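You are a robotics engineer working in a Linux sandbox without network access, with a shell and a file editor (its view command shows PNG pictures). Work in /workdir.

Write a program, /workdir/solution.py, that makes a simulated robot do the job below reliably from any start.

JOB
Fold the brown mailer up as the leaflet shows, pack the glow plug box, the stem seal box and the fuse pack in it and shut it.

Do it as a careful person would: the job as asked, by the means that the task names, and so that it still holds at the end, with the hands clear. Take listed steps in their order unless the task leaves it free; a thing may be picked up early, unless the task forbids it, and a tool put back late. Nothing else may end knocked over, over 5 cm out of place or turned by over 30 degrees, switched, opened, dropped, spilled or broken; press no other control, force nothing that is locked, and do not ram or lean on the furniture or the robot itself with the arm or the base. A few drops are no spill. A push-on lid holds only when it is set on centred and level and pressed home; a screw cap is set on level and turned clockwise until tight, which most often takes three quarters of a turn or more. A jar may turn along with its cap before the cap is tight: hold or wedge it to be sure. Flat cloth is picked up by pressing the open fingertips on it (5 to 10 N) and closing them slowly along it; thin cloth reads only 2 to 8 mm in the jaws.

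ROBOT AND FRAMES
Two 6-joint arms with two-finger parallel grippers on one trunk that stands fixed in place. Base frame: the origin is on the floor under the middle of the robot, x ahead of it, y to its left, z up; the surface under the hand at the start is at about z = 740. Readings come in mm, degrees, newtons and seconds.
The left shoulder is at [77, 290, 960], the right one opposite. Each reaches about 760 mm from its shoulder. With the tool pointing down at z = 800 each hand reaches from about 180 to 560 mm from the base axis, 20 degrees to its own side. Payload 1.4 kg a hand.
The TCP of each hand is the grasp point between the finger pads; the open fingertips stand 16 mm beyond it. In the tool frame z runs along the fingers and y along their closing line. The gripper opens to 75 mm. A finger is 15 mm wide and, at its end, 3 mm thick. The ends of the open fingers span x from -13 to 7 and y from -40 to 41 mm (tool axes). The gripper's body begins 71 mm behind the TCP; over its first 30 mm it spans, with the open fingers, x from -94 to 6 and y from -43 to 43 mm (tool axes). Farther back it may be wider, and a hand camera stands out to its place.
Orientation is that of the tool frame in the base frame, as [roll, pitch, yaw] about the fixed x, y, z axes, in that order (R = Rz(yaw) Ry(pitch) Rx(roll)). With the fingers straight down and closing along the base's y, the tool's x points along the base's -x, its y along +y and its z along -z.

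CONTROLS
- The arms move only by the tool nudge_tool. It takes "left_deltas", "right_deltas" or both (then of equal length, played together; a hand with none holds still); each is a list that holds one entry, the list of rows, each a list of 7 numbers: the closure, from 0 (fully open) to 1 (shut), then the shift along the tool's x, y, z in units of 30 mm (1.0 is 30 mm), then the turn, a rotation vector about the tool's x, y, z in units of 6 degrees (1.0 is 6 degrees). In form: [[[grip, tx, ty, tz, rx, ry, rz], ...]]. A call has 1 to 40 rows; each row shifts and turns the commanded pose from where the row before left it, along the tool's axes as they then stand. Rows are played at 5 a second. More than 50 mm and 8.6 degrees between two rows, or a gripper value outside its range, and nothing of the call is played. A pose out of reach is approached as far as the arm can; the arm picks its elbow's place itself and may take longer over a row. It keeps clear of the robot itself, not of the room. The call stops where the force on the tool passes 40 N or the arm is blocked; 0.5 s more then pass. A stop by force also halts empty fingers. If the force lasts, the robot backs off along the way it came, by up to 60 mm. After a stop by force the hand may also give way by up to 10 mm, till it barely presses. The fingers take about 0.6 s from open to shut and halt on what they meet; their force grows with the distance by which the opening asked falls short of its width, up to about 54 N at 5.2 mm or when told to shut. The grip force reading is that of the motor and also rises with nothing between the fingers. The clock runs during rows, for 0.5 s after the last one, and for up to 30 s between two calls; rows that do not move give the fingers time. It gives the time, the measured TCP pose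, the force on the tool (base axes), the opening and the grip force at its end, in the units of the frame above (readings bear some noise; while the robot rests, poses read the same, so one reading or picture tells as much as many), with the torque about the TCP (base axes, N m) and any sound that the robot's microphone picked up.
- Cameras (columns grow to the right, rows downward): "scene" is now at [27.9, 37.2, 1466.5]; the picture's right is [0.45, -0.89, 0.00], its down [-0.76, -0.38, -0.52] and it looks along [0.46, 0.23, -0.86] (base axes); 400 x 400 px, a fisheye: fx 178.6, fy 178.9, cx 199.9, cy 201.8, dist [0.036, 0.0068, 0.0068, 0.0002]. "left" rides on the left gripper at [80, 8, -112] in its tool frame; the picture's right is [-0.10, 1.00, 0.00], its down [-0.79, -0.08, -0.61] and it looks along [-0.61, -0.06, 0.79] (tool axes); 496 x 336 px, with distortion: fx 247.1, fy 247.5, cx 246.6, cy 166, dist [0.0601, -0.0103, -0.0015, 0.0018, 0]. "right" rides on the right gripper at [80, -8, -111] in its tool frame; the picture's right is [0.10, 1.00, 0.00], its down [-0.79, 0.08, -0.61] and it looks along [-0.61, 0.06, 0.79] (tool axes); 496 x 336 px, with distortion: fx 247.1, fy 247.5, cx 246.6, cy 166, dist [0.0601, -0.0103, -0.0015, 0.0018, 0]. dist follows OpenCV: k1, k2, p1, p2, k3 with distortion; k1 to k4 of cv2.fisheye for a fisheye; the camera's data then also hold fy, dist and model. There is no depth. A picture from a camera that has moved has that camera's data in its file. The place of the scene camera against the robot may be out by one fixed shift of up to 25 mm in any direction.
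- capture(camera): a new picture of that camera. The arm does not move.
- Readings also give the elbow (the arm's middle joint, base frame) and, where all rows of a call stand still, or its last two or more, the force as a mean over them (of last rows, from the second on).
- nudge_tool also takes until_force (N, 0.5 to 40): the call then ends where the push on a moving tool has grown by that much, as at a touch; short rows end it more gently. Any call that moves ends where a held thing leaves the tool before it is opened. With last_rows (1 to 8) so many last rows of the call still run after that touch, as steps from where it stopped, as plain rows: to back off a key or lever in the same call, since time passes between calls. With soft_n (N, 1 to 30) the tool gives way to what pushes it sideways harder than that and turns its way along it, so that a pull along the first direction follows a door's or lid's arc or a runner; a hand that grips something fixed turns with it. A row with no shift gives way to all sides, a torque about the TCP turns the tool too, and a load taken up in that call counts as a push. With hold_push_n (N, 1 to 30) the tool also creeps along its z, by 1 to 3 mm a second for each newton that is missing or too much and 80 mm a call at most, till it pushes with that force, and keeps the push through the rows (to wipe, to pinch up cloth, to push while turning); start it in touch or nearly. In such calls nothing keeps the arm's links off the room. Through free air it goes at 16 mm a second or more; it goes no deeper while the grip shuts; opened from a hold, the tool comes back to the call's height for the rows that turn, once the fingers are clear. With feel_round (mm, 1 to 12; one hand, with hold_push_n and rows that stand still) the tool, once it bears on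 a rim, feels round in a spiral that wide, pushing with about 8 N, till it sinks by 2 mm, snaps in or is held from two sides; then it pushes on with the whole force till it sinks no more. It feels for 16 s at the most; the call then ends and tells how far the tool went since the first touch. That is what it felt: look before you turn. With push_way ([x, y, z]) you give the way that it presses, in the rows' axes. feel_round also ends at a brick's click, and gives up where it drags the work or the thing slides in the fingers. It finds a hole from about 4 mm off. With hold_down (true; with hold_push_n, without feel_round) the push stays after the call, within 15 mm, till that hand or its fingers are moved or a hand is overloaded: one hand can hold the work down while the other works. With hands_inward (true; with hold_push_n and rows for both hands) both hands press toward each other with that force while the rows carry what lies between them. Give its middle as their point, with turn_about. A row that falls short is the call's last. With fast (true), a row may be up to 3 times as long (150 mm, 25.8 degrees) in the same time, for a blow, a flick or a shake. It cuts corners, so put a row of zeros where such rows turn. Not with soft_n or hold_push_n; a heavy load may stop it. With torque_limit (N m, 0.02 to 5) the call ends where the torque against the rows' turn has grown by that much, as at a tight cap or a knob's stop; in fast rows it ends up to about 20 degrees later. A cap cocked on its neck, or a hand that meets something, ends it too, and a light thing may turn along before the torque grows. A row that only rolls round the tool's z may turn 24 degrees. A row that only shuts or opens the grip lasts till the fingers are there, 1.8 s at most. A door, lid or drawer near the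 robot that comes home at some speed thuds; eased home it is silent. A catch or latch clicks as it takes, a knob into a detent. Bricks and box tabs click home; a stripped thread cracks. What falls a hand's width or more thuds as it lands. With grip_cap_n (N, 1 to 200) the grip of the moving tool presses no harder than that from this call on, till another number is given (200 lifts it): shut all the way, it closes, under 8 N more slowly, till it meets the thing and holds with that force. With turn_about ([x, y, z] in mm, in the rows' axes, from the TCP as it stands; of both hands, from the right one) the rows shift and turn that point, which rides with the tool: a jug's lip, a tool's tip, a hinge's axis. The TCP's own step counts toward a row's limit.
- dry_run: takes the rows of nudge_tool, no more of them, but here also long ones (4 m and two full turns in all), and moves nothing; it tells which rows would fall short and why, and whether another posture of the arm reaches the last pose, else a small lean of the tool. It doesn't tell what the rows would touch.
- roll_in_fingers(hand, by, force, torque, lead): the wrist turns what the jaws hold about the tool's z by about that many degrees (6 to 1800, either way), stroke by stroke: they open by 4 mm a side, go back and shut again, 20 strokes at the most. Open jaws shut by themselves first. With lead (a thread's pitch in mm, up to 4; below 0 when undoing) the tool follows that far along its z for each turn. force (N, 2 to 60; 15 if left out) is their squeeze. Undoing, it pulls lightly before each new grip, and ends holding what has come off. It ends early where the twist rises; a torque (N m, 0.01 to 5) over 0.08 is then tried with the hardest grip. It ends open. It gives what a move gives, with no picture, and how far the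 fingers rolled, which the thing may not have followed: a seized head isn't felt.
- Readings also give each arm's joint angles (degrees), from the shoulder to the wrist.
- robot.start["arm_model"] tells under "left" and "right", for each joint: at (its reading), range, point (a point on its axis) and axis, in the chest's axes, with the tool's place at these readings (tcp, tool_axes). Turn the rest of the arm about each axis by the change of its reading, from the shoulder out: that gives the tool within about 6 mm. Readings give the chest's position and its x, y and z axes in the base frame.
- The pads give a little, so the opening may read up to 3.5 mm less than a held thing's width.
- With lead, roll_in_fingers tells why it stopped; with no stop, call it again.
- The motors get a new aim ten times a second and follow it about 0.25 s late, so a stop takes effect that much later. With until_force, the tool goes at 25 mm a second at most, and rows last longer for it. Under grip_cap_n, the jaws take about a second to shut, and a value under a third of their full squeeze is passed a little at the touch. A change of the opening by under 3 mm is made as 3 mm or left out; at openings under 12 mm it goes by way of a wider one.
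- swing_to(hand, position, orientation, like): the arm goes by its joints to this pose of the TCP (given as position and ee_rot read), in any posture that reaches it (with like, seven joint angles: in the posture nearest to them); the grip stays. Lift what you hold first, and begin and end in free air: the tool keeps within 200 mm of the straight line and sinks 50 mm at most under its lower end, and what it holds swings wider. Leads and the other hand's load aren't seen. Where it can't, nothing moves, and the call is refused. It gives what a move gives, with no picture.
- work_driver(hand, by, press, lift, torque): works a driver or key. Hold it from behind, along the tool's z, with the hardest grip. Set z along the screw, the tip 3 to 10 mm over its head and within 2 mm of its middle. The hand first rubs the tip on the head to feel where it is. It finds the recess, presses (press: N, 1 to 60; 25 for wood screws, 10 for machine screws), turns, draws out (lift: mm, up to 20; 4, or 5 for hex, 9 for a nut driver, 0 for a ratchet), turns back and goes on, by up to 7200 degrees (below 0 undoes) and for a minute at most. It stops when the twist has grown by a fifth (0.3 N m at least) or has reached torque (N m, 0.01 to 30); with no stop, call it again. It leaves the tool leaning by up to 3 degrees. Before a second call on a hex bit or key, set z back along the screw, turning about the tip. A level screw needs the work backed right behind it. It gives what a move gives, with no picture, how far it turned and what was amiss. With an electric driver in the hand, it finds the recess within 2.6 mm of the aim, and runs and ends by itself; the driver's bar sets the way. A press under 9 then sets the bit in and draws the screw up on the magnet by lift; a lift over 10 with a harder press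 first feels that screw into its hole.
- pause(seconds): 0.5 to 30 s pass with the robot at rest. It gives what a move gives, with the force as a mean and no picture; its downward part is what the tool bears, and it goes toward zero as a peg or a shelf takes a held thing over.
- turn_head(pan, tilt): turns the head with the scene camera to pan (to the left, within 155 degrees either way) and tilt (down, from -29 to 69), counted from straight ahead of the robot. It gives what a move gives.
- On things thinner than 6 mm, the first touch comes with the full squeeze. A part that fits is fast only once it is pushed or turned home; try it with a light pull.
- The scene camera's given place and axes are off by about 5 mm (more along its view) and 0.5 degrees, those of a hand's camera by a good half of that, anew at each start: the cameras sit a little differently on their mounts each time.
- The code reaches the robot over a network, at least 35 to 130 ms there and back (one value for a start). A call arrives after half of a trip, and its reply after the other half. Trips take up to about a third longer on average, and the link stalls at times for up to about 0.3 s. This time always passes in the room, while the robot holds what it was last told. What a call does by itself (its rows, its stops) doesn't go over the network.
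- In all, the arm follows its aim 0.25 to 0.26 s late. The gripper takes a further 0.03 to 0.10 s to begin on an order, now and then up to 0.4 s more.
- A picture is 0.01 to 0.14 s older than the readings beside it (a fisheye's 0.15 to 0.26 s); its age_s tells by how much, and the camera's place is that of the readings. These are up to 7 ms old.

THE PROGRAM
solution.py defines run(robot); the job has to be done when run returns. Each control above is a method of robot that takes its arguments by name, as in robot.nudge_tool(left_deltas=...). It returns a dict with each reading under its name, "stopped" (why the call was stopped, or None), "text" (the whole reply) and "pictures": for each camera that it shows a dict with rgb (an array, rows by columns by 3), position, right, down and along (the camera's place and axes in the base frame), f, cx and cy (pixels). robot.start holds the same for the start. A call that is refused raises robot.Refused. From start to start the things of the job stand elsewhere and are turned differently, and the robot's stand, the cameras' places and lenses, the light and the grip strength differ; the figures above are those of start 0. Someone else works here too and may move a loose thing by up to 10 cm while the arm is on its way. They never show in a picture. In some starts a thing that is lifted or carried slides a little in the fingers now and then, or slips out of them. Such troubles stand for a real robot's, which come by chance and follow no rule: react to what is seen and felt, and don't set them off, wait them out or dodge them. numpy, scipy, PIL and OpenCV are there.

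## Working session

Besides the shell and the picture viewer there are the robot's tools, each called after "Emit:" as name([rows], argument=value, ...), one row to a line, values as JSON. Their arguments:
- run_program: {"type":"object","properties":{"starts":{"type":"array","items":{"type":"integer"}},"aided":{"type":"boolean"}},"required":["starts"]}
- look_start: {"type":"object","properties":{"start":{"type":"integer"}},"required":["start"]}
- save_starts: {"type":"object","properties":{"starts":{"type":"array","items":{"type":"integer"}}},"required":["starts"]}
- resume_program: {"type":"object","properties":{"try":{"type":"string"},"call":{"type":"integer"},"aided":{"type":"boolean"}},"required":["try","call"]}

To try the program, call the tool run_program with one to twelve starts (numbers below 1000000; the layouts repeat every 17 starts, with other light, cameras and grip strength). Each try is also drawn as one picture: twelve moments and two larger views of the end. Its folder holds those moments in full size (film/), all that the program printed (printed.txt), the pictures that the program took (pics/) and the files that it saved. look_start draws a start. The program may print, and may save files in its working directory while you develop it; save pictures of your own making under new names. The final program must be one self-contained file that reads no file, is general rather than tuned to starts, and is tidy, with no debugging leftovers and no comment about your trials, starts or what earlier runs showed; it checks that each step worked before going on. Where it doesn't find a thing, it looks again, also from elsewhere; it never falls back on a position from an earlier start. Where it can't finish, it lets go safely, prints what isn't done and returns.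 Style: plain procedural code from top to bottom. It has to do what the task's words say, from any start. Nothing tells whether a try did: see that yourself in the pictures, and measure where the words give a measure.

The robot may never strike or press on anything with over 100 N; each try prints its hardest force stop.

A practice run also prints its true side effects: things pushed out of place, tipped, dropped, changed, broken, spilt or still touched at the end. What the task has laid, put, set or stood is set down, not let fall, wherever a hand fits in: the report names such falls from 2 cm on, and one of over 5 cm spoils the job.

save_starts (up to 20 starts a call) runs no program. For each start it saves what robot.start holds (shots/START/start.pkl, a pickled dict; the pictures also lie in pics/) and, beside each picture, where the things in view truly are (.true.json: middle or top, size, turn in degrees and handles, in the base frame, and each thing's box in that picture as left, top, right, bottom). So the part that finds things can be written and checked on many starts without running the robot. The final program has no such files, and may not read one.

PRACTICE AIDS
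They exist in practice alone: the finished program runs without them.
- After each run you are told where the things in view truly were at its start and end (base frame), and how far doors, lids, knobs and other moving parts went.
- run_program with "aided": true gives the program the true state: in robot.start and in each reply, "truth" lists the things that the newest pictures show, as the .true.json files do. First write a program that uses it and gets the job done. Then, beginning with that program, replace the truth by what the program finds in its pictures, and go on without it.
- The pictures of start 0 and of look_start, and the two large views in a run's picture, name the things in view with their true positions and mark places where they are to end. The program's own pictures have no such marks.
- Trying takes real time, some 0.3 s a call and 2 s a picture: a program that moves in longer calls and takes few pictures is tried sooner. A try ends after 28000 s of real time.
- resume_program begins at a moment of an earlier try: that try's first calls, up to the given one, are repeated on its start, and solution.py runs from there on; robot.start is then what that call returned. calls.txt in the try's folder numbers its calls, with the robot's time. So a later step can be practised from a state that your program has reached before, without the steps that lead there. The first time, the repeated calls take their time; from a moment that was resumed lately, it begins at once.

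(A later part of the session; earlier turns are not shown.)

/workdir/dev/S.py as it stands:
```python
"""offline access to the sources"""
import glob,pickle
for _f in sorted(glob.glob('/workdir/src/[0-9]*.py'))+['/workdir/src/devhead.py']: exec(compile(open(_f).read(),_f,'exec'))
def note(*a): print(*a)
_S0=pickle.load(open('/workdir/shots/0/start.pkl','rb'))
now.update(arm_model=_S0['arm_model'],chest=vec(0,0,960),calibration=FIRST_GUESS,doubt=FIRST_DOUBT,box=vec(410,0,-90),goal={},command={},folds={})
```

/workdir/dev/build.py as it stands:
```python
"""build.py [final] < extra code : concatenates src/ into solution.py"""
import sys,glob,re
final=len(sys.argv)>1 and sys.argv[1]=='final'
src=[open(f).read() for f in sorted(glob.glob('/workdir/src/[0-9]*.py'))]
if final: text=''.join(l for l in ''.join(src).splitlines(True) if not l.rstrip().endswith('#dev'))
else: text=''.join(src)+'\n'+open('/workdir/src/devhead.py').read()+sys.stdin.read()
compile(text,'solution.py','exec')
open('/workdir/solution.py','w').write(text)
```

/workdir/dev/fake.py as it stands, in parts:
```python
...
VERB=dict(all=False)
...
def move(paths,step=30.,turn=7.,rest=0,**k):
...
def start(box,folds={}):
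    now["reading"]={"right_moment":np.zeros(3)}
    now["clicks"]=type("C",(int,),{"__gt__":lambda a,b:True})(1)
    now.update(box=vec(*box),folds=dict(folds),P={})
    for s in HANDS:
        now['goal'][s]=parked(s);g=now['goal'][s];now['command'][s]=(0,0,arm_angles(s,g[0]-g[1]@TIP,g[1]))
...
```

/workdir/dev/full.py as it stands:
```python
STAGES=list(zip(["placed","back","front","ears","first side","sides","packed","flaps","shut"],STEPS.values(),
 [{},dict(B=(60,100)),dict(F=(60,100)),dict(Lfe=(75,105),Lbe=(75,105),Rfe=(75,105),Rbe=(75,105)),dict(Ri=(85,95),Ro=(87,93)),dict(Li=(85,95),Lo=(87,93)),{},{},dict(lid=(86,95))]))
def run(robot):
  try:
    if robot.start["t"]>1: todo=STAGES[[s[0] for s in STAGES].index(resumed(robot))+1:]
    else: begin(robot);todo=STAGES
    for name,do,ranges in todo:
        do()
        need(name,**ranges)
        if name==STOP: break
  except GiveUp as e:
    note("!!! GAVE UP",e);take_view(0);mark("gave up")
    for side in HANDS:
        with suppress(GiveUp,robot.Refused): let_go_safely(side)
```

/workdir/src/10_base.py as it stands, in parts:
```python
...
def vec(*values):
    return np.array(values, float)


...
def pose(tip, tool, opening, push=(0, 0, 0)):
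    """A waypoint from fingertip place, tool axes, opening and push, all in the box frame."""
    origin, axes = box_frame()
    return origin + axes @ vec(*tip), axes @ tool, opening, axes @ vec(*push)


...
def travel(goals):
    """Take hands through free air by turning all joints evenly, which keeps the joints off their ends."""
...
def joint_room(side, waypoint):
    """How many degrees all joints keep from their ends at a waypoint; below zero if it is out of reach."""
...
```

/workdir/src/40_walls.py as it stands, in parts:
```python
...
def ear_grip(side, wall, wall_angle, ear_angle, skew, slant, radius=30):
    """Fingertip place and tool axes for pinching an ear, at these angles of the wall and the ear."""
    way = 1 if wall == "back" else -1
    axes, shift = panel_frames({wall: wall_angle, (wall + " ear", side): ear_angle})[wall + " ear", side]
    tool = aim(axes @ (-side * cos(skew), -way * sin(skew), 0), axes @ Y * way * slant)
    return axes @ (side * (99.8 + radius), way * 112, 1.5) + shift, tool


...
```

```bash
cd /workdir && cat src/10_base.py && cat dev/tall.py
```

```text
"""Fold a roll-end mailer, pack three small cartons into it and shut it.

Lengths are in mm, angles in degrees, forces in newtons. The box frame has its origin on the
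table under the middle of the mailer's bottom, X to the right, Y toward the lid and Z up.
A side is +1 (right) or -1 (left); it names a hand as well as a half of the mailer.
"""
import re
from contextlib import suppress
from functools import lru_cache

import cv2
import numpy as np
from scipy.ndimage import minimum_filter
from scipy.spatial import cKDTree

TABLE = 740.0
HANDS = {-1: "left", 1: "right"}
X, Y, Z = np.eye(3)
TIP = 16.0 * Z
HAND_CORNERS = np.array([(88, 0, -118), (-94, 43, -60), (-94, -43, -60), (6, 43, -60), (6, -43, -60), (-44, 0, -150)])
JOINTS = [0, 1, 3, 4, 5, 6]
STIFFNESS = np.array([380.0, 400.0, 400.0, 15.0, 14.0, 10.0])
SAG = np.array([0.0, -0.25, 0.45, 1.3, 0.1, 1.4])
HOME_POSTURE = np.array([0.0, 30.0, 85.0, 65.0, 90.0, 0.0])
EASY_POSTURE = np.array([10.0, 20.0, 90.0, 50.0, 90.0, 0.0])

# What is known so far: readings, commands, the calibration, the mailer's place and its folds.
now = {}


class GiveUp(Exception):
    """A step cannot be finished."""


# ---------------------------------------------------------------- geometry

def vec(*values):
    return np.array(values, float)


def unit(v):
    return np.asarray(v, float) / np.linalg.norm(v)


def sin(degrees):
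    return np.sin(np.radians(degrees))


def cos(degrees):
    return np.cos(np.radians(degrees))


def rot(turn):
    """Rotation matrix of a rotation vector in degrees."""
    return cv2.Rodrigues(np.radians(np.asarray(turn, float)))[0]


def turn_of(matrix):
    """Rotation vector of a rotation matrix, in degrees."""
    return np.degrees(cv2.Rodrigues(np.ascontiguousarray(matrix))[0].ravel())


def aim(pointing, slant):
    """Tool axes from where the fingers point and where their slanted side faces."""
    z = unit(pointing)
    y = unit(np.cross(slant, z))
    return np.column_stack([np.cross(y, z), y, z])


def box_frame():
    x, y, yaw = now["box"]
    return vec(x, y, TABLE), rot(yaw * Z)


def to_box(point):
    origin, axes = box_frame()
    return (point - origin) @ axes


# ---------------------------------------------------------------- the arms

def arm_chain(side, angles):
    """TCP, tool axes, joint axes and joint points of an arm at these joint angles."""
    model = now["arm_model"][HANDS[side]]
    turned, shift, axes, points = np.eye(3), now["chest"], [], []
    for angle, j in zip(angles, JOINTS):
        axis, point = unit(model["axis"][j]), vec(*model["point"][j])
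        axes.append(turned @ axis)
        points.append(turned @ point + shift)
        step = rot(axis * (angle - model["at"][j]))
        shift, turned = turned @ (point - step @ point) + shift, turned @ step
    tool = turned @ np.array(model["tool_axes"]).T
    return turned @ model["tcp"] + shift, tool, np.array(axes), np.array(points)


def arm_angles(side, place, tool, angles=EASY_POSTURE):
    """Joint angles that bring the TCP to a pose."""
    for _ in range(80):
        tcp, axes_now, axes, points = arm_chain(side, angles)
        miss = np.r_[place - tcp, 200 * np.radians(turn_of(tool @ axes_now.T))]
        if np.linalg.norm(miss) < 0.5:
            break
        slope = np.vstack([np.cross(axes, tcp - points).T, 200 * axes.T])
        damping = (25 + miss @ miss) * np.eye(6)
        angles = angles + np.degrees(np.linalg.solve(slope.T @ slope + damping, slope.T @ miss))
        angles[2] = max(angles[2], 8)
    return angles


def arm_errors(side, calibration):
    """An arm's share of the calibration: joint offsets, camera mount, and the TCP's error in the home posture."""
    return np.split(calibration[:15] if side < 0 else calibration[15:30], [6, 12])


@lru_cache
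def home_slopes(side):
    """How far a degree of each joint moves the TCP in the home posture."""
    tcp, _, axes, points = arm_chain(side, HOME_POSTURE)
    return np.radians(np.cross(axes, tcp - points))


def arm_shift(side, angles, calibration):
    """The rigid motion (turn, shift) from where the hand is read to where it truly is."""
    offsets, _, shift = arm_errors(side, calibration)
    tcp, tool, axes, points = arm_chain(side, angles)
    lever = np.cross(axes, points - tcp - tool @ vec(-20, 0, -110))[:, 2] / 300
    turned, shift = np.eye(3), shift - offsets @ home_slopes(side)
    for axis, point, error in zip(axes, points, offsets + SAG * lever):
        step = rot(axis * error)
        shift, turned = turned @ (point - step @ point) + shift, turned @ step
    return turned, shift


def read_pose(side, reading):
    """TCP, tool axes and joint angles as a reading gives them."""
    hand = HANDS[side]
    roll, pitch, yaw = reading[hand + "_ee_rot"]
    tool = rot(yaw * Z) @ rot(pitch * Y) @ rot(roll * X)
    return vec(*reading[hand + "_position"]), tool, vec(*reading[hand + "_joint angles"])[JOINTS]


def tip_of(side, offset=(0, 0, 0)):
    """Where the middle of the fingertips (or a point beside it) now is, in the box frame."""
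    tcp, tool, angles = read_pose(side, now["reading"])
    turned, shift = arm_shift(side, angles, now["calibration"])
    return to_box(turned @ (tcp + tool @ (TIP + offset)) + shift)


def opening_of(side):
    return now["reading"][HANDS[side] + "_opening"]


def has_card(side):
    return 1 < opening_of(side) < 9


def command_for(side, tip, tool, push, angles):
    """The command that truly brings the fingertips to a pose and lets them push with a force."""
    wanted = tip - tool @ TIP
    place, axes_read = wanted, tool
    for _ in range(2):
        angles = arm_angles(side, place, axes_read, angles)
        turned, shift = arm_shift(side, angles, now["calibration"])
        place, axes_read = (wanted - shift) @ turned, turned.T @ tool
    _, _, axes, points = arm_chain(side, angles)
    give = np.cross(axes, tip - points) @ push / 1000 / STIFFNESS
    return place + give @ np.cross(axes, place - points), rot(np.degrees(give @ axes)) @ axes_read, angles


def take_stock(side):
    """Go on from where a hand is, as at the start or after a call that ended early."""
    tcp, tool, angles = read_pose(side, now["reading"])
    turned, shift = arm_shift(side, angles, now["calibration"])
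    opening = now["goal"][side][2] if side in now["goal"] else opening_of(side)
    now["command"][side] = tcp, tool, angles
    now["goal"][side] = turned @ (tcp + tool @ TIP) + shift, turned @ tool, opening, np.zeros(3)


def pose(tip, tool, opening, push=(0, 0, 0)):
    """A waypoint from fingertip place, tool axes, opening and push, all in the box frame."""
    origin, axes = box_frame()
    return origin + axes @ vec(*tip), axes @ tool, opening, axes @ vec(*push)


def shifted(side, by, opening=None):
    """The hand's last waypoint, shifted along the box's axes and without a push."""
    tip, tool, last_opening, _ = now["goal"][side]
    return tip + box_frame()[1] @ vec(*by), tool, last_opening if opening is None else opening, np.zeros(3)


def beside(waypoint, by):
    """A waypoint shifted along the box's axes."""
    return waypoint[0] + box_frame()[1] @ vec(*by), *waypoint[1:]


def lag_of(side):
    """How far the fingertips have stayed behind their last waypoint, along the box's axes."""
    return to_box(now["goal"][side][0]) - tip_of(side)


def between(a, b, share):
    tool = a[1] @ rot(share * turn_of(a[1].T @ b[1]))
    return a[0] + share * (b[0] - a[0]), tool, b[2], a[3] + share * (b[3] - a[3])


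def fine_steps(paths, step, turn):
    """Cut the hands' ways through their waypoints into short steps, as many for each hand."""
    paths = {side: [now["goal"][side]] + (path if isinstance(path, list) else [path])
             for side, path in paths.items()}
    goals = {side: [] for side in paths}
    for leg in range(1, max(map(len, paths.values()))):
        ends = {side: (path[min(leg, len(path)) - 1], path[min(leg, len(path) - 1)]) for side, path in paths.items()}
        count = max(max(np.linalg.norm(b[0] - a[0]) / step, np.linalg.norm(turn_of(a[1].T @ b[1])) / turn,
                        np.linalg.norm(b[3] - a[3]) / 6, 1) for a, b in ends.values())
        count = int(np.ceil(count - 1e-6))
        for side, (a, b) in ends.items():
            goals[side] += [between(a, b, (i + 1) / count) for i in range(count)]
    return goals


def rows_for(goals):
    """Each hand's rows for these steps, and for each row the number of its step."""
    rows, steps = {side: [] for side in goals}, []
    for number, batch in enumerate(zip(*goals.values())):
        starts = {side: now["command"][side] for side in goals}
        for side, goal in zip(goals, batch):
            now["goal"][side] = goal
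            now["command"][side] = command_for(side, goal[0], goal[1], goal[3], starts[side][2])
        spans = {side: (now["command"][side][0] - start[0], turn_of(start[1].T @ now["command"][side][1]))
                 for side, start in starts.items()}
        parts = int(max(max(np.linalg.norm(s) / 48, np.linalg.norm(t) / 8.4) for s, t in spans.values())) + 1
        steps += [number] * parts
        for side, (shift, turning) in spans.items():
            grip = float(np.clip(1 - now["goal"][side][2] / 75, 0, 1))
            for part in range(parts):
                axes = starts[side][1] @ rot(turning * part / parts)
                rows[side].append([grip, *(shift @ axes / parts / 30).tolist(), *(turning / parts / 6).tolist()])
    return rows, steps


def move(paths, step=30.0, turn=7.0, rest=0, tries=12, **options):
    """Play waypoints for one hand or both, in step with each other. Tells whether all was played."""
    goals = fine_steps(paths, step, turn)
    rows, steps = rows_for(goals)
    steps += steps[-1:] * rest
    for own in rows.values():
        own += [[own[-1][0]] + [0.0] * 6] * rest
    for first in range(0, len(steps), 40):
        deltas = {HANDS[side] + "_deltas": [own[first:first + 40]] for side, own in rows.items()}
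        reading = now["reading"] = now["robot"].nudge_tool(**deltas, **options)
        now["clicks"] += reading["text"].count("click")
        if not reading["stopped"] and "short by" not in reading["text"]:
            continue
        report(paths, True)  #dev
        idle = {side: now["goal"][side] for side in HANDS if side not in paths}
        for side in HANDS if reading["stopped"] else paths:
            take_stock(side)
        let_slip = re.search(r"in row (\d+).*left the tool", reading["text"])
        short = re.search(r"row (\d+):.*short by ([\d.]+) mm and ([\d.]+) deg", reading["text"])
        if short and (float(short[2]) > 30 or float(short[3]) > 12 or not tries):
            raise GiveUp("a hand cannot reach far enough")
        if tries and (let_slip or short):
            reached = steps[first + int((let_slip or short)[1]) - 1] + (not let_slip)
            if reached <= steps[-1]:
                left_over = {side: own[reached:] for side, own in goals.items()}
                return move({**idle, **left_over}, step, turn, rest, tries - 1, **options)
        if any(goal[3].any() for goal in idle.values()):
            move(idle, tries=0)
        return False
    report(paths)  #dev
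    return True


def travel(goals):
    """Take hands through free air by turning all joints evenly, which keeps the joints off their ends."""
    paths = {}
    for side, (tip, tool, opening, push) in goals.items():
        stations = np.linspace(now["command"][side][2], arm_angles(side, tip - tool @ TIP, tool), 6)[1:-1]
        poses = [arm_chain(side, angles)[:2] for angles in stations]
        paths[side] = [(tcp + axes @ TIP, axes, opening, push) for tcp, axes in poses] + [goals[side]]
    return move(paths, step=45, rest=1)


def push_of(side):
    """The force with which a hand pushes, in the box frame."""
    return -vec(*now["reading"][HANDS[side] + "_contact_force"]) @ box_frame()[1]


def bear_down(side, force, depth=25.0):
    """Lower a hand till it presses down with a force. Tells whether it came to press within a depth."""
    while force + push_of(side)[2] > 2:
        drop = min((force + push_of(side)[2]) / 4, 3)
        depth -= drop
        if depth < 0:
            return False
        move({side: shifted(side, -drop * Z)}, rest=1)
    return True


def set_jaws(side, opening, rest=3, **options):
    move({side: (*now["goal"][side][:2], opening, now["goal"][side][3])}, rest=rest, **options)


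def joint_room(side, waypoint):
    """How many degrees all joints keep from their ends at a waypoint; below zero if it is out of reach."""
    tcp, tool, angles = command_for(side, *waypoint[:2], np.zeros(3), EASY_POSTURE)
    low, high = np.array(now["arm_model"][HANDS[side]]["range"])[JOINTS].T
    x, y, z = (tcp + HAND_CORNERS @ tool.T).T
    at_trunk = np.any((x < 190) & (np.abs(y) < 470) & (z < 880))
    too_far = np.linalg.norm(arm_chain(side, angles)[0] - tcp) > 8
    return min(*(angles - low), *(high - angles), angles[2] - 15) - 80 * (at_trunk or too_far)


def wait(seconds):
    now["reading"] = now["robot"].pause(seconds=seconds)
import fake,S,sys
from fake import *
def sl(r): now['box']=r[-1].copy()
S.slide_mailer=sl;S.sticks_out=lambda *a:0
S.pinch_under_palm=lambda *a:now.update(clicks=2)
start(WORKPLACE)
fold_back_wall();now['folds'].update({'back':68,('back ear',1):0,('back ear',-1):0});fold_front_wall();now['folds'].update({'front':75,('front ear',1):0});now['box']=vec(372,0,-91)
print('-- ears');fold_ears();now['folds']['back']=55;print('-- right');lock_right_side();print('-- left');lock_left_side();print('-- flaps');fold_lid_flaps()
_tp=S.lid_cup
def tp(l,t,*a,**k):
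    r=_tp(l,t,*a,**k);now['folds'].update(lid=l,tuck=t);return r
S.lid_cup=tp
print('-- shut');shut_lid()
```

```bash
cd /workdir && cat dev/fake.py && cd dev && (echo 'STOP=None'; cat full.py) | (cd .. && python3 dev/build.py) ; python3 tall.py | head -60
```

```text
"""fake robot: checks joint margins, table clearance, panel hits and hand gaps of every move"""
from chk import *
import sys,types
CL={}
def _cloud(o,side):
    k=(round(o/3)*3,side)
    if k not in CL: CL[k]=cloud(*k)
    return CL[k]
VERB=dict(all=False)
def _state(side,g,q):
    tip,T,o,_=g;q=arm_angles(side,tip-T@TIP,T,q);c=arm_chain(side,q)
    mg=np.minimum(q-LIM[:,0],LIM[:,1]-q);m=mg.min() if np.linalg.norm(c[0]-tip+T@TIP)<2 else -99
    P,lab=_cloud(o,side);ax,pt=c[2][4],c[3][4];u=unit(np.cross(ax,(.3,.5,.8)));v=np.cross(ax,u)
    Mo=np.array([pt+ax*a+30*(u*cos(b)+v*sin(b)) for a in (0,22,45) for b in range(0,360,30)])
    return q,m,int(mg.argmin()),np.vstack([P@T.T+tip,Mo]),np.r_[lab,[5]*len(Mo)]
def move(paths,step=30.,turn=7.,rest=0,**k):
    goals=fine_steps(paths,max(step,10),max(turn,5));f=sys._getframe(1)
    if f.f_code.co_name=='travel': f=f.f_back
    M={s:(99,0) for s in paths};Zc={s:999 for s in paths};H={s:{} for s in paths};G=999;XB={s:999 for s in paths};LF={s:(999,0) for s in paths}
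    for i in range(len(next(iter(goals.values())))):
        for s in paths:
            q,m,j,P,lab=_state(s,goals[s][i],now['command'][s][2]);now['goal'][s]=goals[s][i];now['command'][s]=(0,0,q);now['P'][s]=P
            M[s]=min(M[s],(round(m),j));far=lab%10>0;Zc[s]=min(Zc[s],round(P[far,2].min()-TABLE))
            near=(np.abs(P[:,1])<440)&(P[:,2]<865)
            if near.any(): XB[s]=min(XB[s],round(P[near,0].min()))
            B=to_box(P)
            pts=arm_chain(s,q)[3];A=np.linspace(pts[2],pts[3],12)
            for Q,r,tag in((P,0,None),(A,40,'forearm')):
                u=(Q-(568,115,740))@rot(30*Y);d=np.linalg.norm(np.c_[np.maximum(-u[:,0],0),np.maximum(-u[:,1],0),np.maximum(u[:,2]-300,0)],axis=1)-r+np.minimum(-u[:,0],0)*(u[:,1]>0)
                LF[s]=min(LF[s],(round(d.min()),tag or LABEL[lab[d.argmin()]]))
            for n,(R,t) in panel_frames(now['folds']).items():
                if abs(R[2,2])>.99 and t[2]<1 and now['folds'].get(n,0)==0 and abs(on_panel(n,(*PANELS[n][3][1],0),now['folds'])[2])<5: continue
                Q=(B[far]-t)@R;d=np.hypot(sample(SD[n],Q[:,:2]+500),np.maximum(np.abs(Q[:,2]-1.5)-1.5,0));a=d.argmin()
                nm=(n if isinstance(n,str) else n[0]+'-+'[n[1]>0])
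                if d[a]<H[s].get(nm,(7,))[0]: H[s][nm]=(round(float(d[a])),LABEL[lab[far][a]])
        if len(now['P'])==2: G=min(G,round(cKDTree(now['P'][1][::3]).query(now['P'][-1][::3])[0].min()))
    out=''
    for s in paths:
        w=(f" m{M[s][0]}j{M[s][1]}" if M[s][0]<10 else '')+(f" z{Zc[s]}" if Zc[s]<12 else '')+(f" x{XB[s]}" if XB[s]<165 else '')+(f" LEAF{LF[s]}" if LF[s][0]<25 else '')+''.join(f" {n}:{v[0]}{v[1]}" for n,v in H[s].items())
        if w: out+=' '+HANDS[s][0]+w
    if G<50: out+=f' gap{G}'
    if out or VERB['all']: print(f"{f.f_code.co_name}:{f.f_lineno}",out)
    return True
def tip_of(side,offset=(0,0,0)): g=now['goal'][side];return to_box(g[0]+g[1]@vec(*offset))
def opening_of(side): return 6.
LABEL[5]='motor'
def take_view(s): return None
def measure(*a,**k): return 1.
def locate(*a,**k): now['folds'].setdefault('lid',0)
def need(*a,**k): print('--',a)
def parts(): return ''
def mark(n): print('--',n)
def note(*a): pass
def wait(s): pass
def start(box,folds={}):
    now["reading"]={"right_moment":np.zeros(3)}
    now["clicks"]=type("C",(int,),{"__gt__":lambda a,b:True})(1)
    now.update(box=vec(*box),folds=dict(folds),P={})
    for s in HANDS:
        now['goal'][s]=parked(s);g=now['goal'][s];now['command'][s]=(0,0,arm_angles(s,g[0]-g[1]@TIP,g[1]))
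def push_of(s): return vec(0,0,-30)
import S as _S
for _n in 'parts push_of move tip_of opening_of take_view locate need measure mark note wait'.split(): setattr(_S,_n,globals()[_n])

TRAY={"front":89,"back":89}
for _s in (1,-1): TRAY.update({(n,_s):90 for n in("front ear","back ear","outer","top","inner")})
swing_wall:78  l z7
swing_wall:78  r z3
swing_wall:78  r z4
-- ears
set_jaws:301  r front:5fin-
hold_front:51  r front:5fin-
fold_ear:80  l front ear-:5fin+
fold_ear:81  l front:0fin- front ear-:6fin-
fold_ear:82  l front:3fin- front ear-:5fin-
fold_ear:79  l LEAF(23, 'body')
fold_ear:80  l back ear-:3fin-
fold_ear:81  l front ear-:6body wing-:0body
fold_ear:82  l front ear-:6body wing-:0body
set_jaws:301  l front:5fin-
hold_front:51  l front:5fin+
fold_ear:80  r front ear+:5fin-
fold_ear:81  r front:0fin+ front ear+:6fin+
fold_ear:82  r front:3fin+ front ear+:5fin+
fold_ear:80  r back ear+:3fin+
fold_ear:81  r front ear+:6body wing+:0body
fold_ear:82  r front ear+:6body wing+:0body
-- right
set_jaws:301  l front:5fin-
hold_front:51  l front:5fin+
scoop_side:110  l front:5fin-
clamp_ears:154  l back ear-:5fin-
clamp_ears:157  l back ear-:4fin-
clamp_ears:157  l back ear-:4fin-
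clamp_ears:162  l back ear-:5fin-
roll_side:186  r inner+:1fin-
roll_side:188  r front ear+:4fin-
-- rolled
set_jaws:301  l wing-:7fin-
straddle_side:200  r front ear+:0fin- outer+:0fin- top+:0fin- inner+:4fin- back ear+:1fin-
straddle_side:201  r front ear+:0fin- back ear+:0fin- outer+:0fin- top+:0fin- inner+:5fin-
straddle_side:202  r front ear+:1fin- back ear+:0fin- outer+:2fin- top+:0fin- inner+:0fin-
straddle_side:206  r front ear+:1fin- back ear+:2fin- outer+:4fin- top+:4body inner+:5body
straddle_side:207  r front ear+:2fin- back ear+:2fin- outer+:4fin- top+:5fin- inner+:6fin+
straddle_side:208  r front ear+:0fin- back ear+:0fin- outer+:3fin- top+:2body inner+:3fin+
set_jaws:301  l wing-:4fin-
release_ears:258  l wing-:5fin-
seat_tabs:240  r front ear+:0fin- back ear+:2fin- outer+:3fin- top+:4fin- inner+:3fin+
-- left
roll_side:186  l inner-:1fin+
roll_side:188  l front ear-:5fin+
straddle_side:200  l front ear-:0fin+ outer-:0fin+ top-:0fin+ inner-:4fin+ back ear-:1fin+ gap47
straddle_side:201  l front ear-:0fin+ back ear-:0fin+ outer-:0fin+ top-:0fin+ inner-:5fin+
straddle_side:202  l front ear-:1fin+ back ear-:0fin+ outer-:2fin+ top-:0fin- inner-:0fin-
straddle_side:206  l front ear-:1fin+ back ear-:2fin+ outer-:4fin+ top-:4body inner-:5body
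straddle_side:207  l front ear-:2fin+ back ear-:2fin+ outer-:4fin+ top-:5fin+ inner-:6fin-
straddle_side:208  l front ear-:0fin+ back ear-:0fin+ outer-:3fin+ top-:2body inner-:3fin-
seat_tabs:240  l front ear-:0fin+ back ear-:2fin+ outer-:3fin+ top-:4fin- inner-:3fin-
-- flaps
pinch_edge:21  r wing+:4body
set_jaws:301  r wing+:0fin-
hold_lid:36  r wing+:0fin-
fold_wing:58  l wing-:0body
fold_wing:59  l wing-:0body
set_jaws:301  l lid:0fin- wing-:0fin-
set_jaws:301  l wing-:0body
```

```bash
cd /workdir && cat src/60_pack.py src/90_run.py
```

```text
# ---------------------------------------------------------------- packing

def berth_of(name, side):
    """A carton's place in the mailer, turned so that the wrist stays on its own side."""
    x, y, turn = BERTHS[name][0]
    origin, axes = box_frame()
    return vec(*(origin + axes @ (x, y, 0))[:2], now["box"][2] + (turn or 90 + 90 * side))


def in_mailer(place):
    return np.all(np.abs(to_box(vec(*place[:2], TABLE))[:2]) < (90, 75))


def put_in(name, place):
    """Take a carton from the table and set it down in the mailer. Tells whether it is seen lying there."""
    _, level, tilt, lean = BERTHS[name]
    side, grip = hand_for(place), (tilt, 0)
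    berth = berth_of(name, side)
    outside = berth + box_frame()[1] @ (side * 240, -15, 0)
    done = False
    if pick_up(side, name, handier_way(side, place, grip), grip):
        way, grip = turning_way(side, outside, grip, 45), (tilt, -side * lean)
        way += [at_carton(stop, grip, 108, 0) for stop in (outside, berth)]
        if set_down(side, name, berth, grip, level, way):
            done = lies_at(take_view(side), name, berth, level)
            move({side: at_carton(outside, grip, 130, 75)}, step=25)
    travel({side: parked(side)})
    return done


def pack_cartons():
    waiting = list(BERTHS)
    for _ in range(10):
        keep_in_place()
        place = where_is(waiting[0])
        if not in_mailer(place) and hard_to_pack(waiting[0], place):
            make_room(waiting)
            place = where_is(waiting[0])
        if in_mailer(place) or put_in(waiting[0], place):
            waiting.pop(0)
        else: note("RETRY pack")  #dev
        if not waiting:
            return
    raise GiveUp(f"the {waiting[0]} could not be put in")


# ---------------------------------------------------------------- the job

STEPS = {
    "lay the flat mailer ready": lay_blank_ready,
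    "raise the back wall": fold_back_wall,
    "raise the front wall": fold_front_wall,
    "fold the ears in": fold_ears,
    "lock the right side": lock_right_side,
    "lock the left side": lock_left_side,
    "pack the cartons": pack_cartons,
    "fold the flaps of the lid": fold_lid_flaps,
    "shut the lid": shut_lid,
}


def let_go_safely(side):
    """Set down a carton if the hand has one, open the fingers and draw them clear."""
    take_stock(side)
    if now["goal"][side][2] == 0 and opening_of(side) > 30:
        bear_down(side, 8, 130)
    set_jaws(side, min(opening_of(side) + 20, 75), grip_cap_n=200)
    if tip_of(side)[2] < 200:
        move({side: backed_off(side, 70)}, step=15)
    withdraw(side, (side * 60, 0, 20))


def run(robot):
    begin(robot)
    undone = list(STEPS)
    try:
        while undone:
            STEPS[undone[0]]()
            undone.pop(0)
        print("The mailer is folded, packed and shut.")
    except (GiveUp, robot.Refused) as reason:
        for side in HANDS:
            with suppress(GiveUp, robot.Refused):
                let_go_safely(side)
        print(f"Stopped: {reason}. Not done: {', '.join(undone)}.")
```

```bash
cd /workdir/dev && cat > tho.py <<'E'
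import fake,S,sys
from fake import *
fake.VERB['all']=False
for box in [(377,14,-94),(384,22,-99),(390,25,-101),(370,5,-90)]:
  for pre in [(-90,0,40),(-70,-20,10),(-75,-25,15),(-70,-30,20),(-65,-15,15)]:
    start(box,{'back':72,('back ear',1):38})
    tip,tool=ear_grip(-1,'back',72,0,52,-1,24)
    g=pose(tip+vec(*pre),tool,40)
    print(box,pre,'room',round(joint_room(-1,g)),round(joint_room(-1,pose(tip-55*X,tool,40))),round(joint_room(-1,pose(tip,tool,40))))
    S.travel({-1:g})
    fake.move({-1: [pose(tip - 55 * X, tool, 40), pose(tip, tool, 40)]}, step=12, rest=1)
E
python3 tho.py; cat chk.py | head -40
```

```text
(377, 14, -94) (-90, 0, 40) room 4 15 22
<module>:10  l m4j3
<module>:11  l m6j3
(377, 14, -94) (-70, -20, 10) room 16 15 22
(377, 14, -94) (-75, -25, 15) room 15 15 22
(377, 14, -94) (-70, -30, 20) room 16 15 22
(377, 14, -94) (-65, -15, 15) room 15 15 22
(384, 22, -99) (-90, 0, 40) room -11 1 10
<module>:10  l m-15j3
<module>:11  l m-11j3 LEAF(12, 'motor')
(384, 22, -99) (-70, -20, 10) room 4 1 10
<module>:10  l m3j3
<module>:11  l m0j3 LEAF(12, 'motor')
(384, 22, -99) (-75, -25, 15) room 4 1 10
<module>:10  l m3j3
<module>:11  l m0j3 LEAF(12, 'motor')
(384, 22, -99) (-70, -30, 20) room 5 1 10
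<module>:10  l m4j3
<module>:11  l m0j3 LEAF(12, 'motor')
(384, 22, -99) (-65, -15, 15) room 3 1 10
<module>:10  l m1j3
<module>:11  l m0j3 LEAF(12, 'motor')
(390, 25, -101) (-90, 0, 40) room -95 -8 3
<module>:10  l m-99j3 LEAF(24, 'motor')
<module>:11  l m-99j3 LEAF(-6, 'motor')
(390, 25, -101) (-70, -20, 10) room -3 -8 3
<module>:10  l m-5j3 LEAF(17, 'motor')
<module>:11  l m-99j3 LEAF(-6, 'motor')
(390, 25, -101) (-75, -25, 15) room -3 -8 3
<module>:10  l m-5j3 LEAF(23, 'motor')
<module>:11  l m-99j3 LEAF(-6, 'motor')
(390, 25, -101) (-70, -30, 20) room -1 -8 3
<module>:10  l m-2j3
<module>:11  l m-99j3 LEAF(-6, 'motor')
(390, 25, -101) (-65, -15, 15) room -5 -8 3
<module>:10  l m-7j3 LEAF(17, 'motor')
<module>:11  l m-99j3 LEAF(-6, 'motor')
(370, 5, -90) (-90, 0, 40) room 14 24 24
(370, 5, -90) (-70, -20, 10) room 24 24 24
(370, 5, -90) (-75, -25, 15) room 24 24 24
(370, 5, -90) (-70, -30, 20) room 25 24 24
(370, 5, -90) (-65, -15, 15) room 23 24 24
from S import *
now['box']=WORKPLACE.copy()
LIM=np.array([[-148,173],[-88,118],[2,175],[-88,88],[2,178],[-118,118.]])
def cloud(o,side=1):
    P=[];lab=[]
    for z in np.r_[16:-60:-4,-60]:
        xs=np.interp(-z,[-16,0,20,45,60],[-7,-16,-35,-62,-94]);t=np.interp(-z,[-16,0,30,60],[2.5,5,12,24])
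        for s in(-1,1):
            for x in np.linspace(xs,6,max(3,int((6-xs)/6))):
                for y in (0,t): P.append((x,s*(o/2+y),z));lab.append((0 if z>-15 else 1)+(0 if s<0 else 10))
    for x in np.linspace(-94,6,11):
        for y in np.linspace(-43,43,9):
            for z in(-60,-75,-90): P.append((x,y,z));lab.append(2)
    for z in np.linspace(-90,-260,14):
        for a in range(0,360,30): P.append((-43.6+33*cos(a),33*sin(a),z));lab.append(3)
    for d in np.ndindex(3,3,3): P.append(vec(88,-8*side,-118)+rot(-38*Y)@((vec(*d)-1)*[21,21,12]));lab.append(4)
    for x in range(0,80,10): P.append((x,-8*side,-128));lab.append(4)
    return np.array(P)-TIP,np.array(lab)
SD={}
for n,(_,_,_,ol) in PANELS.items():
    m=np.zeros((1000,1000),np.uint8);cv2.fillPoly(m,[np.int32(np.round(np.array(ol)+500))],1);SD[n]=cv2.distanceTransform(1-m,cv2.DIST_L2,5)
LABEL={0:'tip-',10:'tip+',1:'fin-',11:'fin+',2:'body',3:'wrist',4:'cam'}
def check(side,tip,tool,o,folds=None,skip=()):
    p,T,_,_=pose(tip,tool,o);q=arm_angles(side,p-T@TIP,T);c=arm_chain(side,q)
    mg=np.minimum(q-LIM[:,0],LIM[:,1]-q);m=mg.min() if np.linalg.norm(c[0]-p+T@TIP)<2 else -99
    P,lab=cloud(o,side);P=P@tool.T+tip;far=(lab%10>0)
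    out=dict(m=round(m),j=int(mg.argmin()),z=round(P[far,2].min()),zt=round(P[~far,2].min()),x=round((P@box_frame()[1].T)[:,0].min()+now['box'][0]),P=P)
    if folds is not None:
        hits=[]
        for n,(R,t) in panel_frames(folds).items():
            Q=(P-t)@R;d=np.hypot(sample(SD[n],Q[:,:2]+500),np.maximum(np.abs(Q[:,2]-1.5)-1.5,0))
            if n in skip: d=np.where(far,d,99)
            i=d.argmin();hits.append((round(float(d[i])),n if isinstance(n,str) else n[0]+'-+'[n[1]>0],LABEL[lab[i]]))
        out['hits']=sorted(hits)[:2]
    return out
def show(tag,*a,**k):
    o=check(*a,**k);print(tag,{k:v for k,v in o.items() if k!='P'});return o
def gap(a,b): return round(cKDTree(a['P']).query(b['P'])[0].min())
def grip_(side,wall,th,phi,skew,slant,radius=30,y=112):
    way=1 if wall=='back' else -1
```

```bash
cd /workdir && ls runs | tail -30; grep -n "measure\|hand_over\|swing_wall" runs/074_start136011/log.txt | head -30; grep -n "def measure" -A40 src/*.py | head -90
```

```text
072_start1751
072_start1754
072_start1758
072_start1760
072_start1761
072_start1762
072_start1763
072_start1764
073_start1769
073_start1770
073_start1772
073_start1773
073_start1774
073_start1776
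073_start1781
073_start1782
073_start1783
073_start1784
074_start102009
074_start119010
074_start136011
074_start153012
074_start170003
074_start187010
074_start204012
074_start221004
074_start238005
074_start51000
074_start68003
074_start85007
2:measured [ 461.4  -44.4 -110.1] {}
21:measured [ 461.4  -44.4 -110. ] {}
23:measured [ 442.   -40.6 -110.2] {}
41:measured [ 442.1  -40.6 -110.2] {}
59:measured [ 442.   -40.8 -110.1] {}
77:measured [ 442.   -40.7 -110.1] {}
87:measured [ 367.3   -4.7 -104.5] {}
97:measured [ 363.8   -2.8 -104.2] {}
98:measured [ 364.    -2.9 -104.2] {}
117:measured [ 363.9   -3.  -104.2] {}
131:387 swing_wall r[119.  48.  54.] e[-4. -6. -0.] F[-1.  0. -3.] o2  box(384,22,-99) B=74 Rbe=25
132:measured [384.9  20.9 -97.9] {'back': 75, 'back ear+': 37}
133:389 hand_over_ l[-348.  -25.  169.] e[-134. -100.   79.] F[-2.  3.  0.] o40  Rbe=26 !! left hand out of reach, approached as far as the arm can: row 7 (row 7: joint 4 at its end (1 is at the shoulder); short by 19.0 mm and 4.0 degrees)
src/20_vision.py:347:def measure(views, doubts, slack=(15, 15, 5), reaches=(25, 18, 12, 8, 5, 4, 3)):
src/20_vision.py-348-    """Update the mailer's place, and the folds named in doubts, from views."""
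src/20_vision.py-349-    names = list(doubts)
src/20_vision.py-350-    cameras = [true_camera(view, now["calibration"]) for view in views]
src/20_vision.py-351-
src/20_vision.py-352-    def state(values):
src/20_vision.py-353-        return panel_frames({**now["folds"], **dict(zip(names, values[3:]))}, values[:3], TABLE), cameras
src/20_vision.py-354-
src/20_vision.py-355-    guess = np.r_[now["box"], [now["folds"].get(name, 0) for name in names]]
src/20_vision.py-356-    values = fit_outline(views, state, guess, np.diag(vec(*slack, *doubts.values()) ** 2), reaches)[0]
src/20_vision.py-357-    now["box"] = values[:3]
src/20_vision.py-358-    now["folds"].update(zip(names, values[3:]))
src/20_vision.py-359-    note("measured", now["box"], {(k if isinstance(k, str) else k[0] + "-+"[k[1] > 0]): round(v) for k, v in zip(names, values[3:])})  #dev
src/20_vision.py-360-
src/20_vision.py-361-
src/20_vision.py-362-def locate(doubts):
src/20_vision.py-363-    """Find the mailer anew with the head camera, even if it was moved far, and measure the folds in doubts."""
src/20_vision.py-364-    view = take_view(0)
src/20_vision.py-365-    card = card_pixels(view["picture"])
src/20_vision.py-366-
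src/20_vision.py-367-    def gain(box):
src/20_vision.py-368-        return np.sum(2 * card[mailer_pixels(view, now["folds"], box)] - 1)
src/20_vision.py-369-
src/20_vision.py-370-    found = climb(gain, now["box"], (32, 32, 16, 16, 16, 8, 8, 4))
src/20_vision.py-371-    if gain(found) > 1.15 * gain(now["box"]):
src/20_vision.py-372-        note("moved", now["box"], found)  #dev
src/20_vision.py-373-        now["box"] = found
src/20_vision.py-374-    measure([view], doubts)
src/20_vision.py-375-    return view
src/20_vision.py-376-
src/20_vision.py-377-
src/20_vision.py-378-def sticks_out(view, folds):
src/20_vision.py-379-    """The share of brown in that part of a view which the mailer would cover only if it had these other folds."""
src/20_vision.py-380-    expected = cv2.dilate(np.uint8(mailer_pixels(view, now["folds"], now["box"])), np.ones((9, 9))) > 0
src/20_vision.py-381-    beyond = mailer_pixels(view, {**now["folds"], **folds}, now["box"]) & ~expected
src/20_vision.py-382-    return np.sum(card_pixels(view["picture"]) & beyond) / (beyond.sum() + 30)
```

```bash
cd /workdir && cat src/35_carry.py; grep -l "RETRY" runs/0[67]*/log.txt | wc -l; grep -h "RETRY" runs/06[5-9]*/log.txt runs/07*/log.txt | cut -c1-60 | sort | uniq -c
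```

```text
# ---------------------------------------------------------------- carrying cartons

GENTLE = 11.0
# Each carton's place in the box frame (X, Y, turn), the level that it rests on, and the hand's tilt and lean there.
BERTHS = {"stem seal box": ((-26, 0, 90), 3, 30, 0), "fuse pack": ((37, 0, 90), 3, 30, 0),
          "glow plug box": ((6, 7, 0), 20, 15, 14)}


def where_is(name):
    return search(lambda view: find_carton(view, name), name)


def hand_for(place):
    return -1 if place[1] > 0 else 1


def at_carton(place, grip, height, opening, back=0.0):
    """A waypoint with the fingers astride a carton. A grip is a tilt and a lean of the hand."""
    tilt, lean = grip
    heading = rot(place[2] * Z)
    tool = heading @ rot(lean * X) @ rot(-tilt * Y) @ aim(-Z, X)
    return in_room(vec(place[0], place[1], TABLE + height) + heading @ (4 * X) - back * tool[:, 2], tool, opening)


def grip_room(side, place, grip):
    return min(joint_room(side, at_carton(place, grip, height, 0, back))
               for height, back in [(5, 0), (15, 70), (110, 40)])


def handier_way(side, place, grip):
    """A carton's place, counted half a turn round if the hand reaches it more easily so."""
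    return max((place, place + 180 * Z), key=lambda way: grip_room(side, way, grip))


def hard_to_pack(name, place):
    side, grip = hand_for(place), (BERTHS[name][2], 0)
    return grip_room(side, handier_way(side, place, grip), grip) < 7


def holds(side, name):
    return abs(opening_of(side) - CARTONS[name][1]) < 5


def pick_up(side, name, place, grip):
    """Look at a carton from close by, take it by its long sides and lift it. Tells whether it is held."""
    travel({side: at_carton(place, grip, 110, 75, 40)})
    move({side: at_carton(place, grip, 15, 75, 70)}, step=20, rest=2)
    place, explained, covered = fit_carton(take_view(side), name, place, (-10, 0, 10))
    note("carton", name, place, round(explained, 2), round(covered, 2), (truth(name) or {}).get("centre"), (truth(name) or {}).get("yaw"))  #dev
    if explained > 0.15 and covered > 0.8:
        width, slope = CARTONS[name][1], abs(sin(grip[1]))
        move({side: [at_carton(place, grip, 40, 75, 10), at_carton(place, grip, 15 + 38 * slope, 75)]}, step=12, rest=1)
        bear_down(side, 8, 24)
        level = tip_of(side)[2] - 38 * slope
        if level < 11:
            move({side: at_carton(place, grip, level + 2.5 + width / 2 * slope, width + 10)}, rest=2)
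            set_jaws(side, 0, 6, grip_cap_n=GENTLE)
            move({side: shifted(side, 14 * Z)}, step=7, rest=1)
            note("held", opening_of(side), level)  #dev
            if holds(side, name):
                return True
            move({side: shifted(side, -14 * Z)}, step=7)
            set_jaws(side, 75, grip_cap_n=200)
    move({side: shifted(side, 70 * Z)}, step=20)
    return False


def set_down(side, name, place, grip, level, way):
    """Carry the held carton along waypoints to a place and set it down there. Tells whether it got there."""
    for waypoint in way:
        if holds(side, name):
            move({side: waypoint}, step=20, turn=6, rest=1)
    arrived = holds(side, name)
    if arrived:
        move({side: at_carton(place, grip, level + 18 + 20 * abs(sin(grip[1])), 0)}, step=12, rest=1)
        bear_down(side, 8, 26)
        note("set", tip_of(side), opening_of(side), truth(name))  #dev
    set_jaws(side, CARTONS[name][1] + 10, 4, grip_cap_n=200)
    move({side: shifted(side, max(10, 115 - tip_of(side)[2]) * Z)}, step=20)
    return arrived


def turning_way(side, place, grip, height):
    """Waypoints that take the held carton level to a place, turning it the way that the wrist allows."""
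    tip, tool, _, _ = now["goal"][side]
    last_tip, last_tool, _, _ = at_carton(place, grip, height, 0)
    turn = turn_of(last_tool @ tool.T)[2]
    ways = [[in_room((*(tip + share * (last_tip - tip))[:2], last_tip[2]), rot(share * whole * Z) @ tool, 0)
             for share in (0, 0.25, 0.5, 0.75, 1)] for whole in (turn, turn - np.copysign(360, turn))]
    return max(ways, key=lambda way: min(joint_room(side, waypoint) for waypoint in way))
22
      3 RETRY pack
      1 RETRY place [425.3  12.5 -93.7]
      1 RETRY place [425.4  14.3 -93.2]
     17 RETRY seat
      3 RETRY shut
      3 RETRY wing
```

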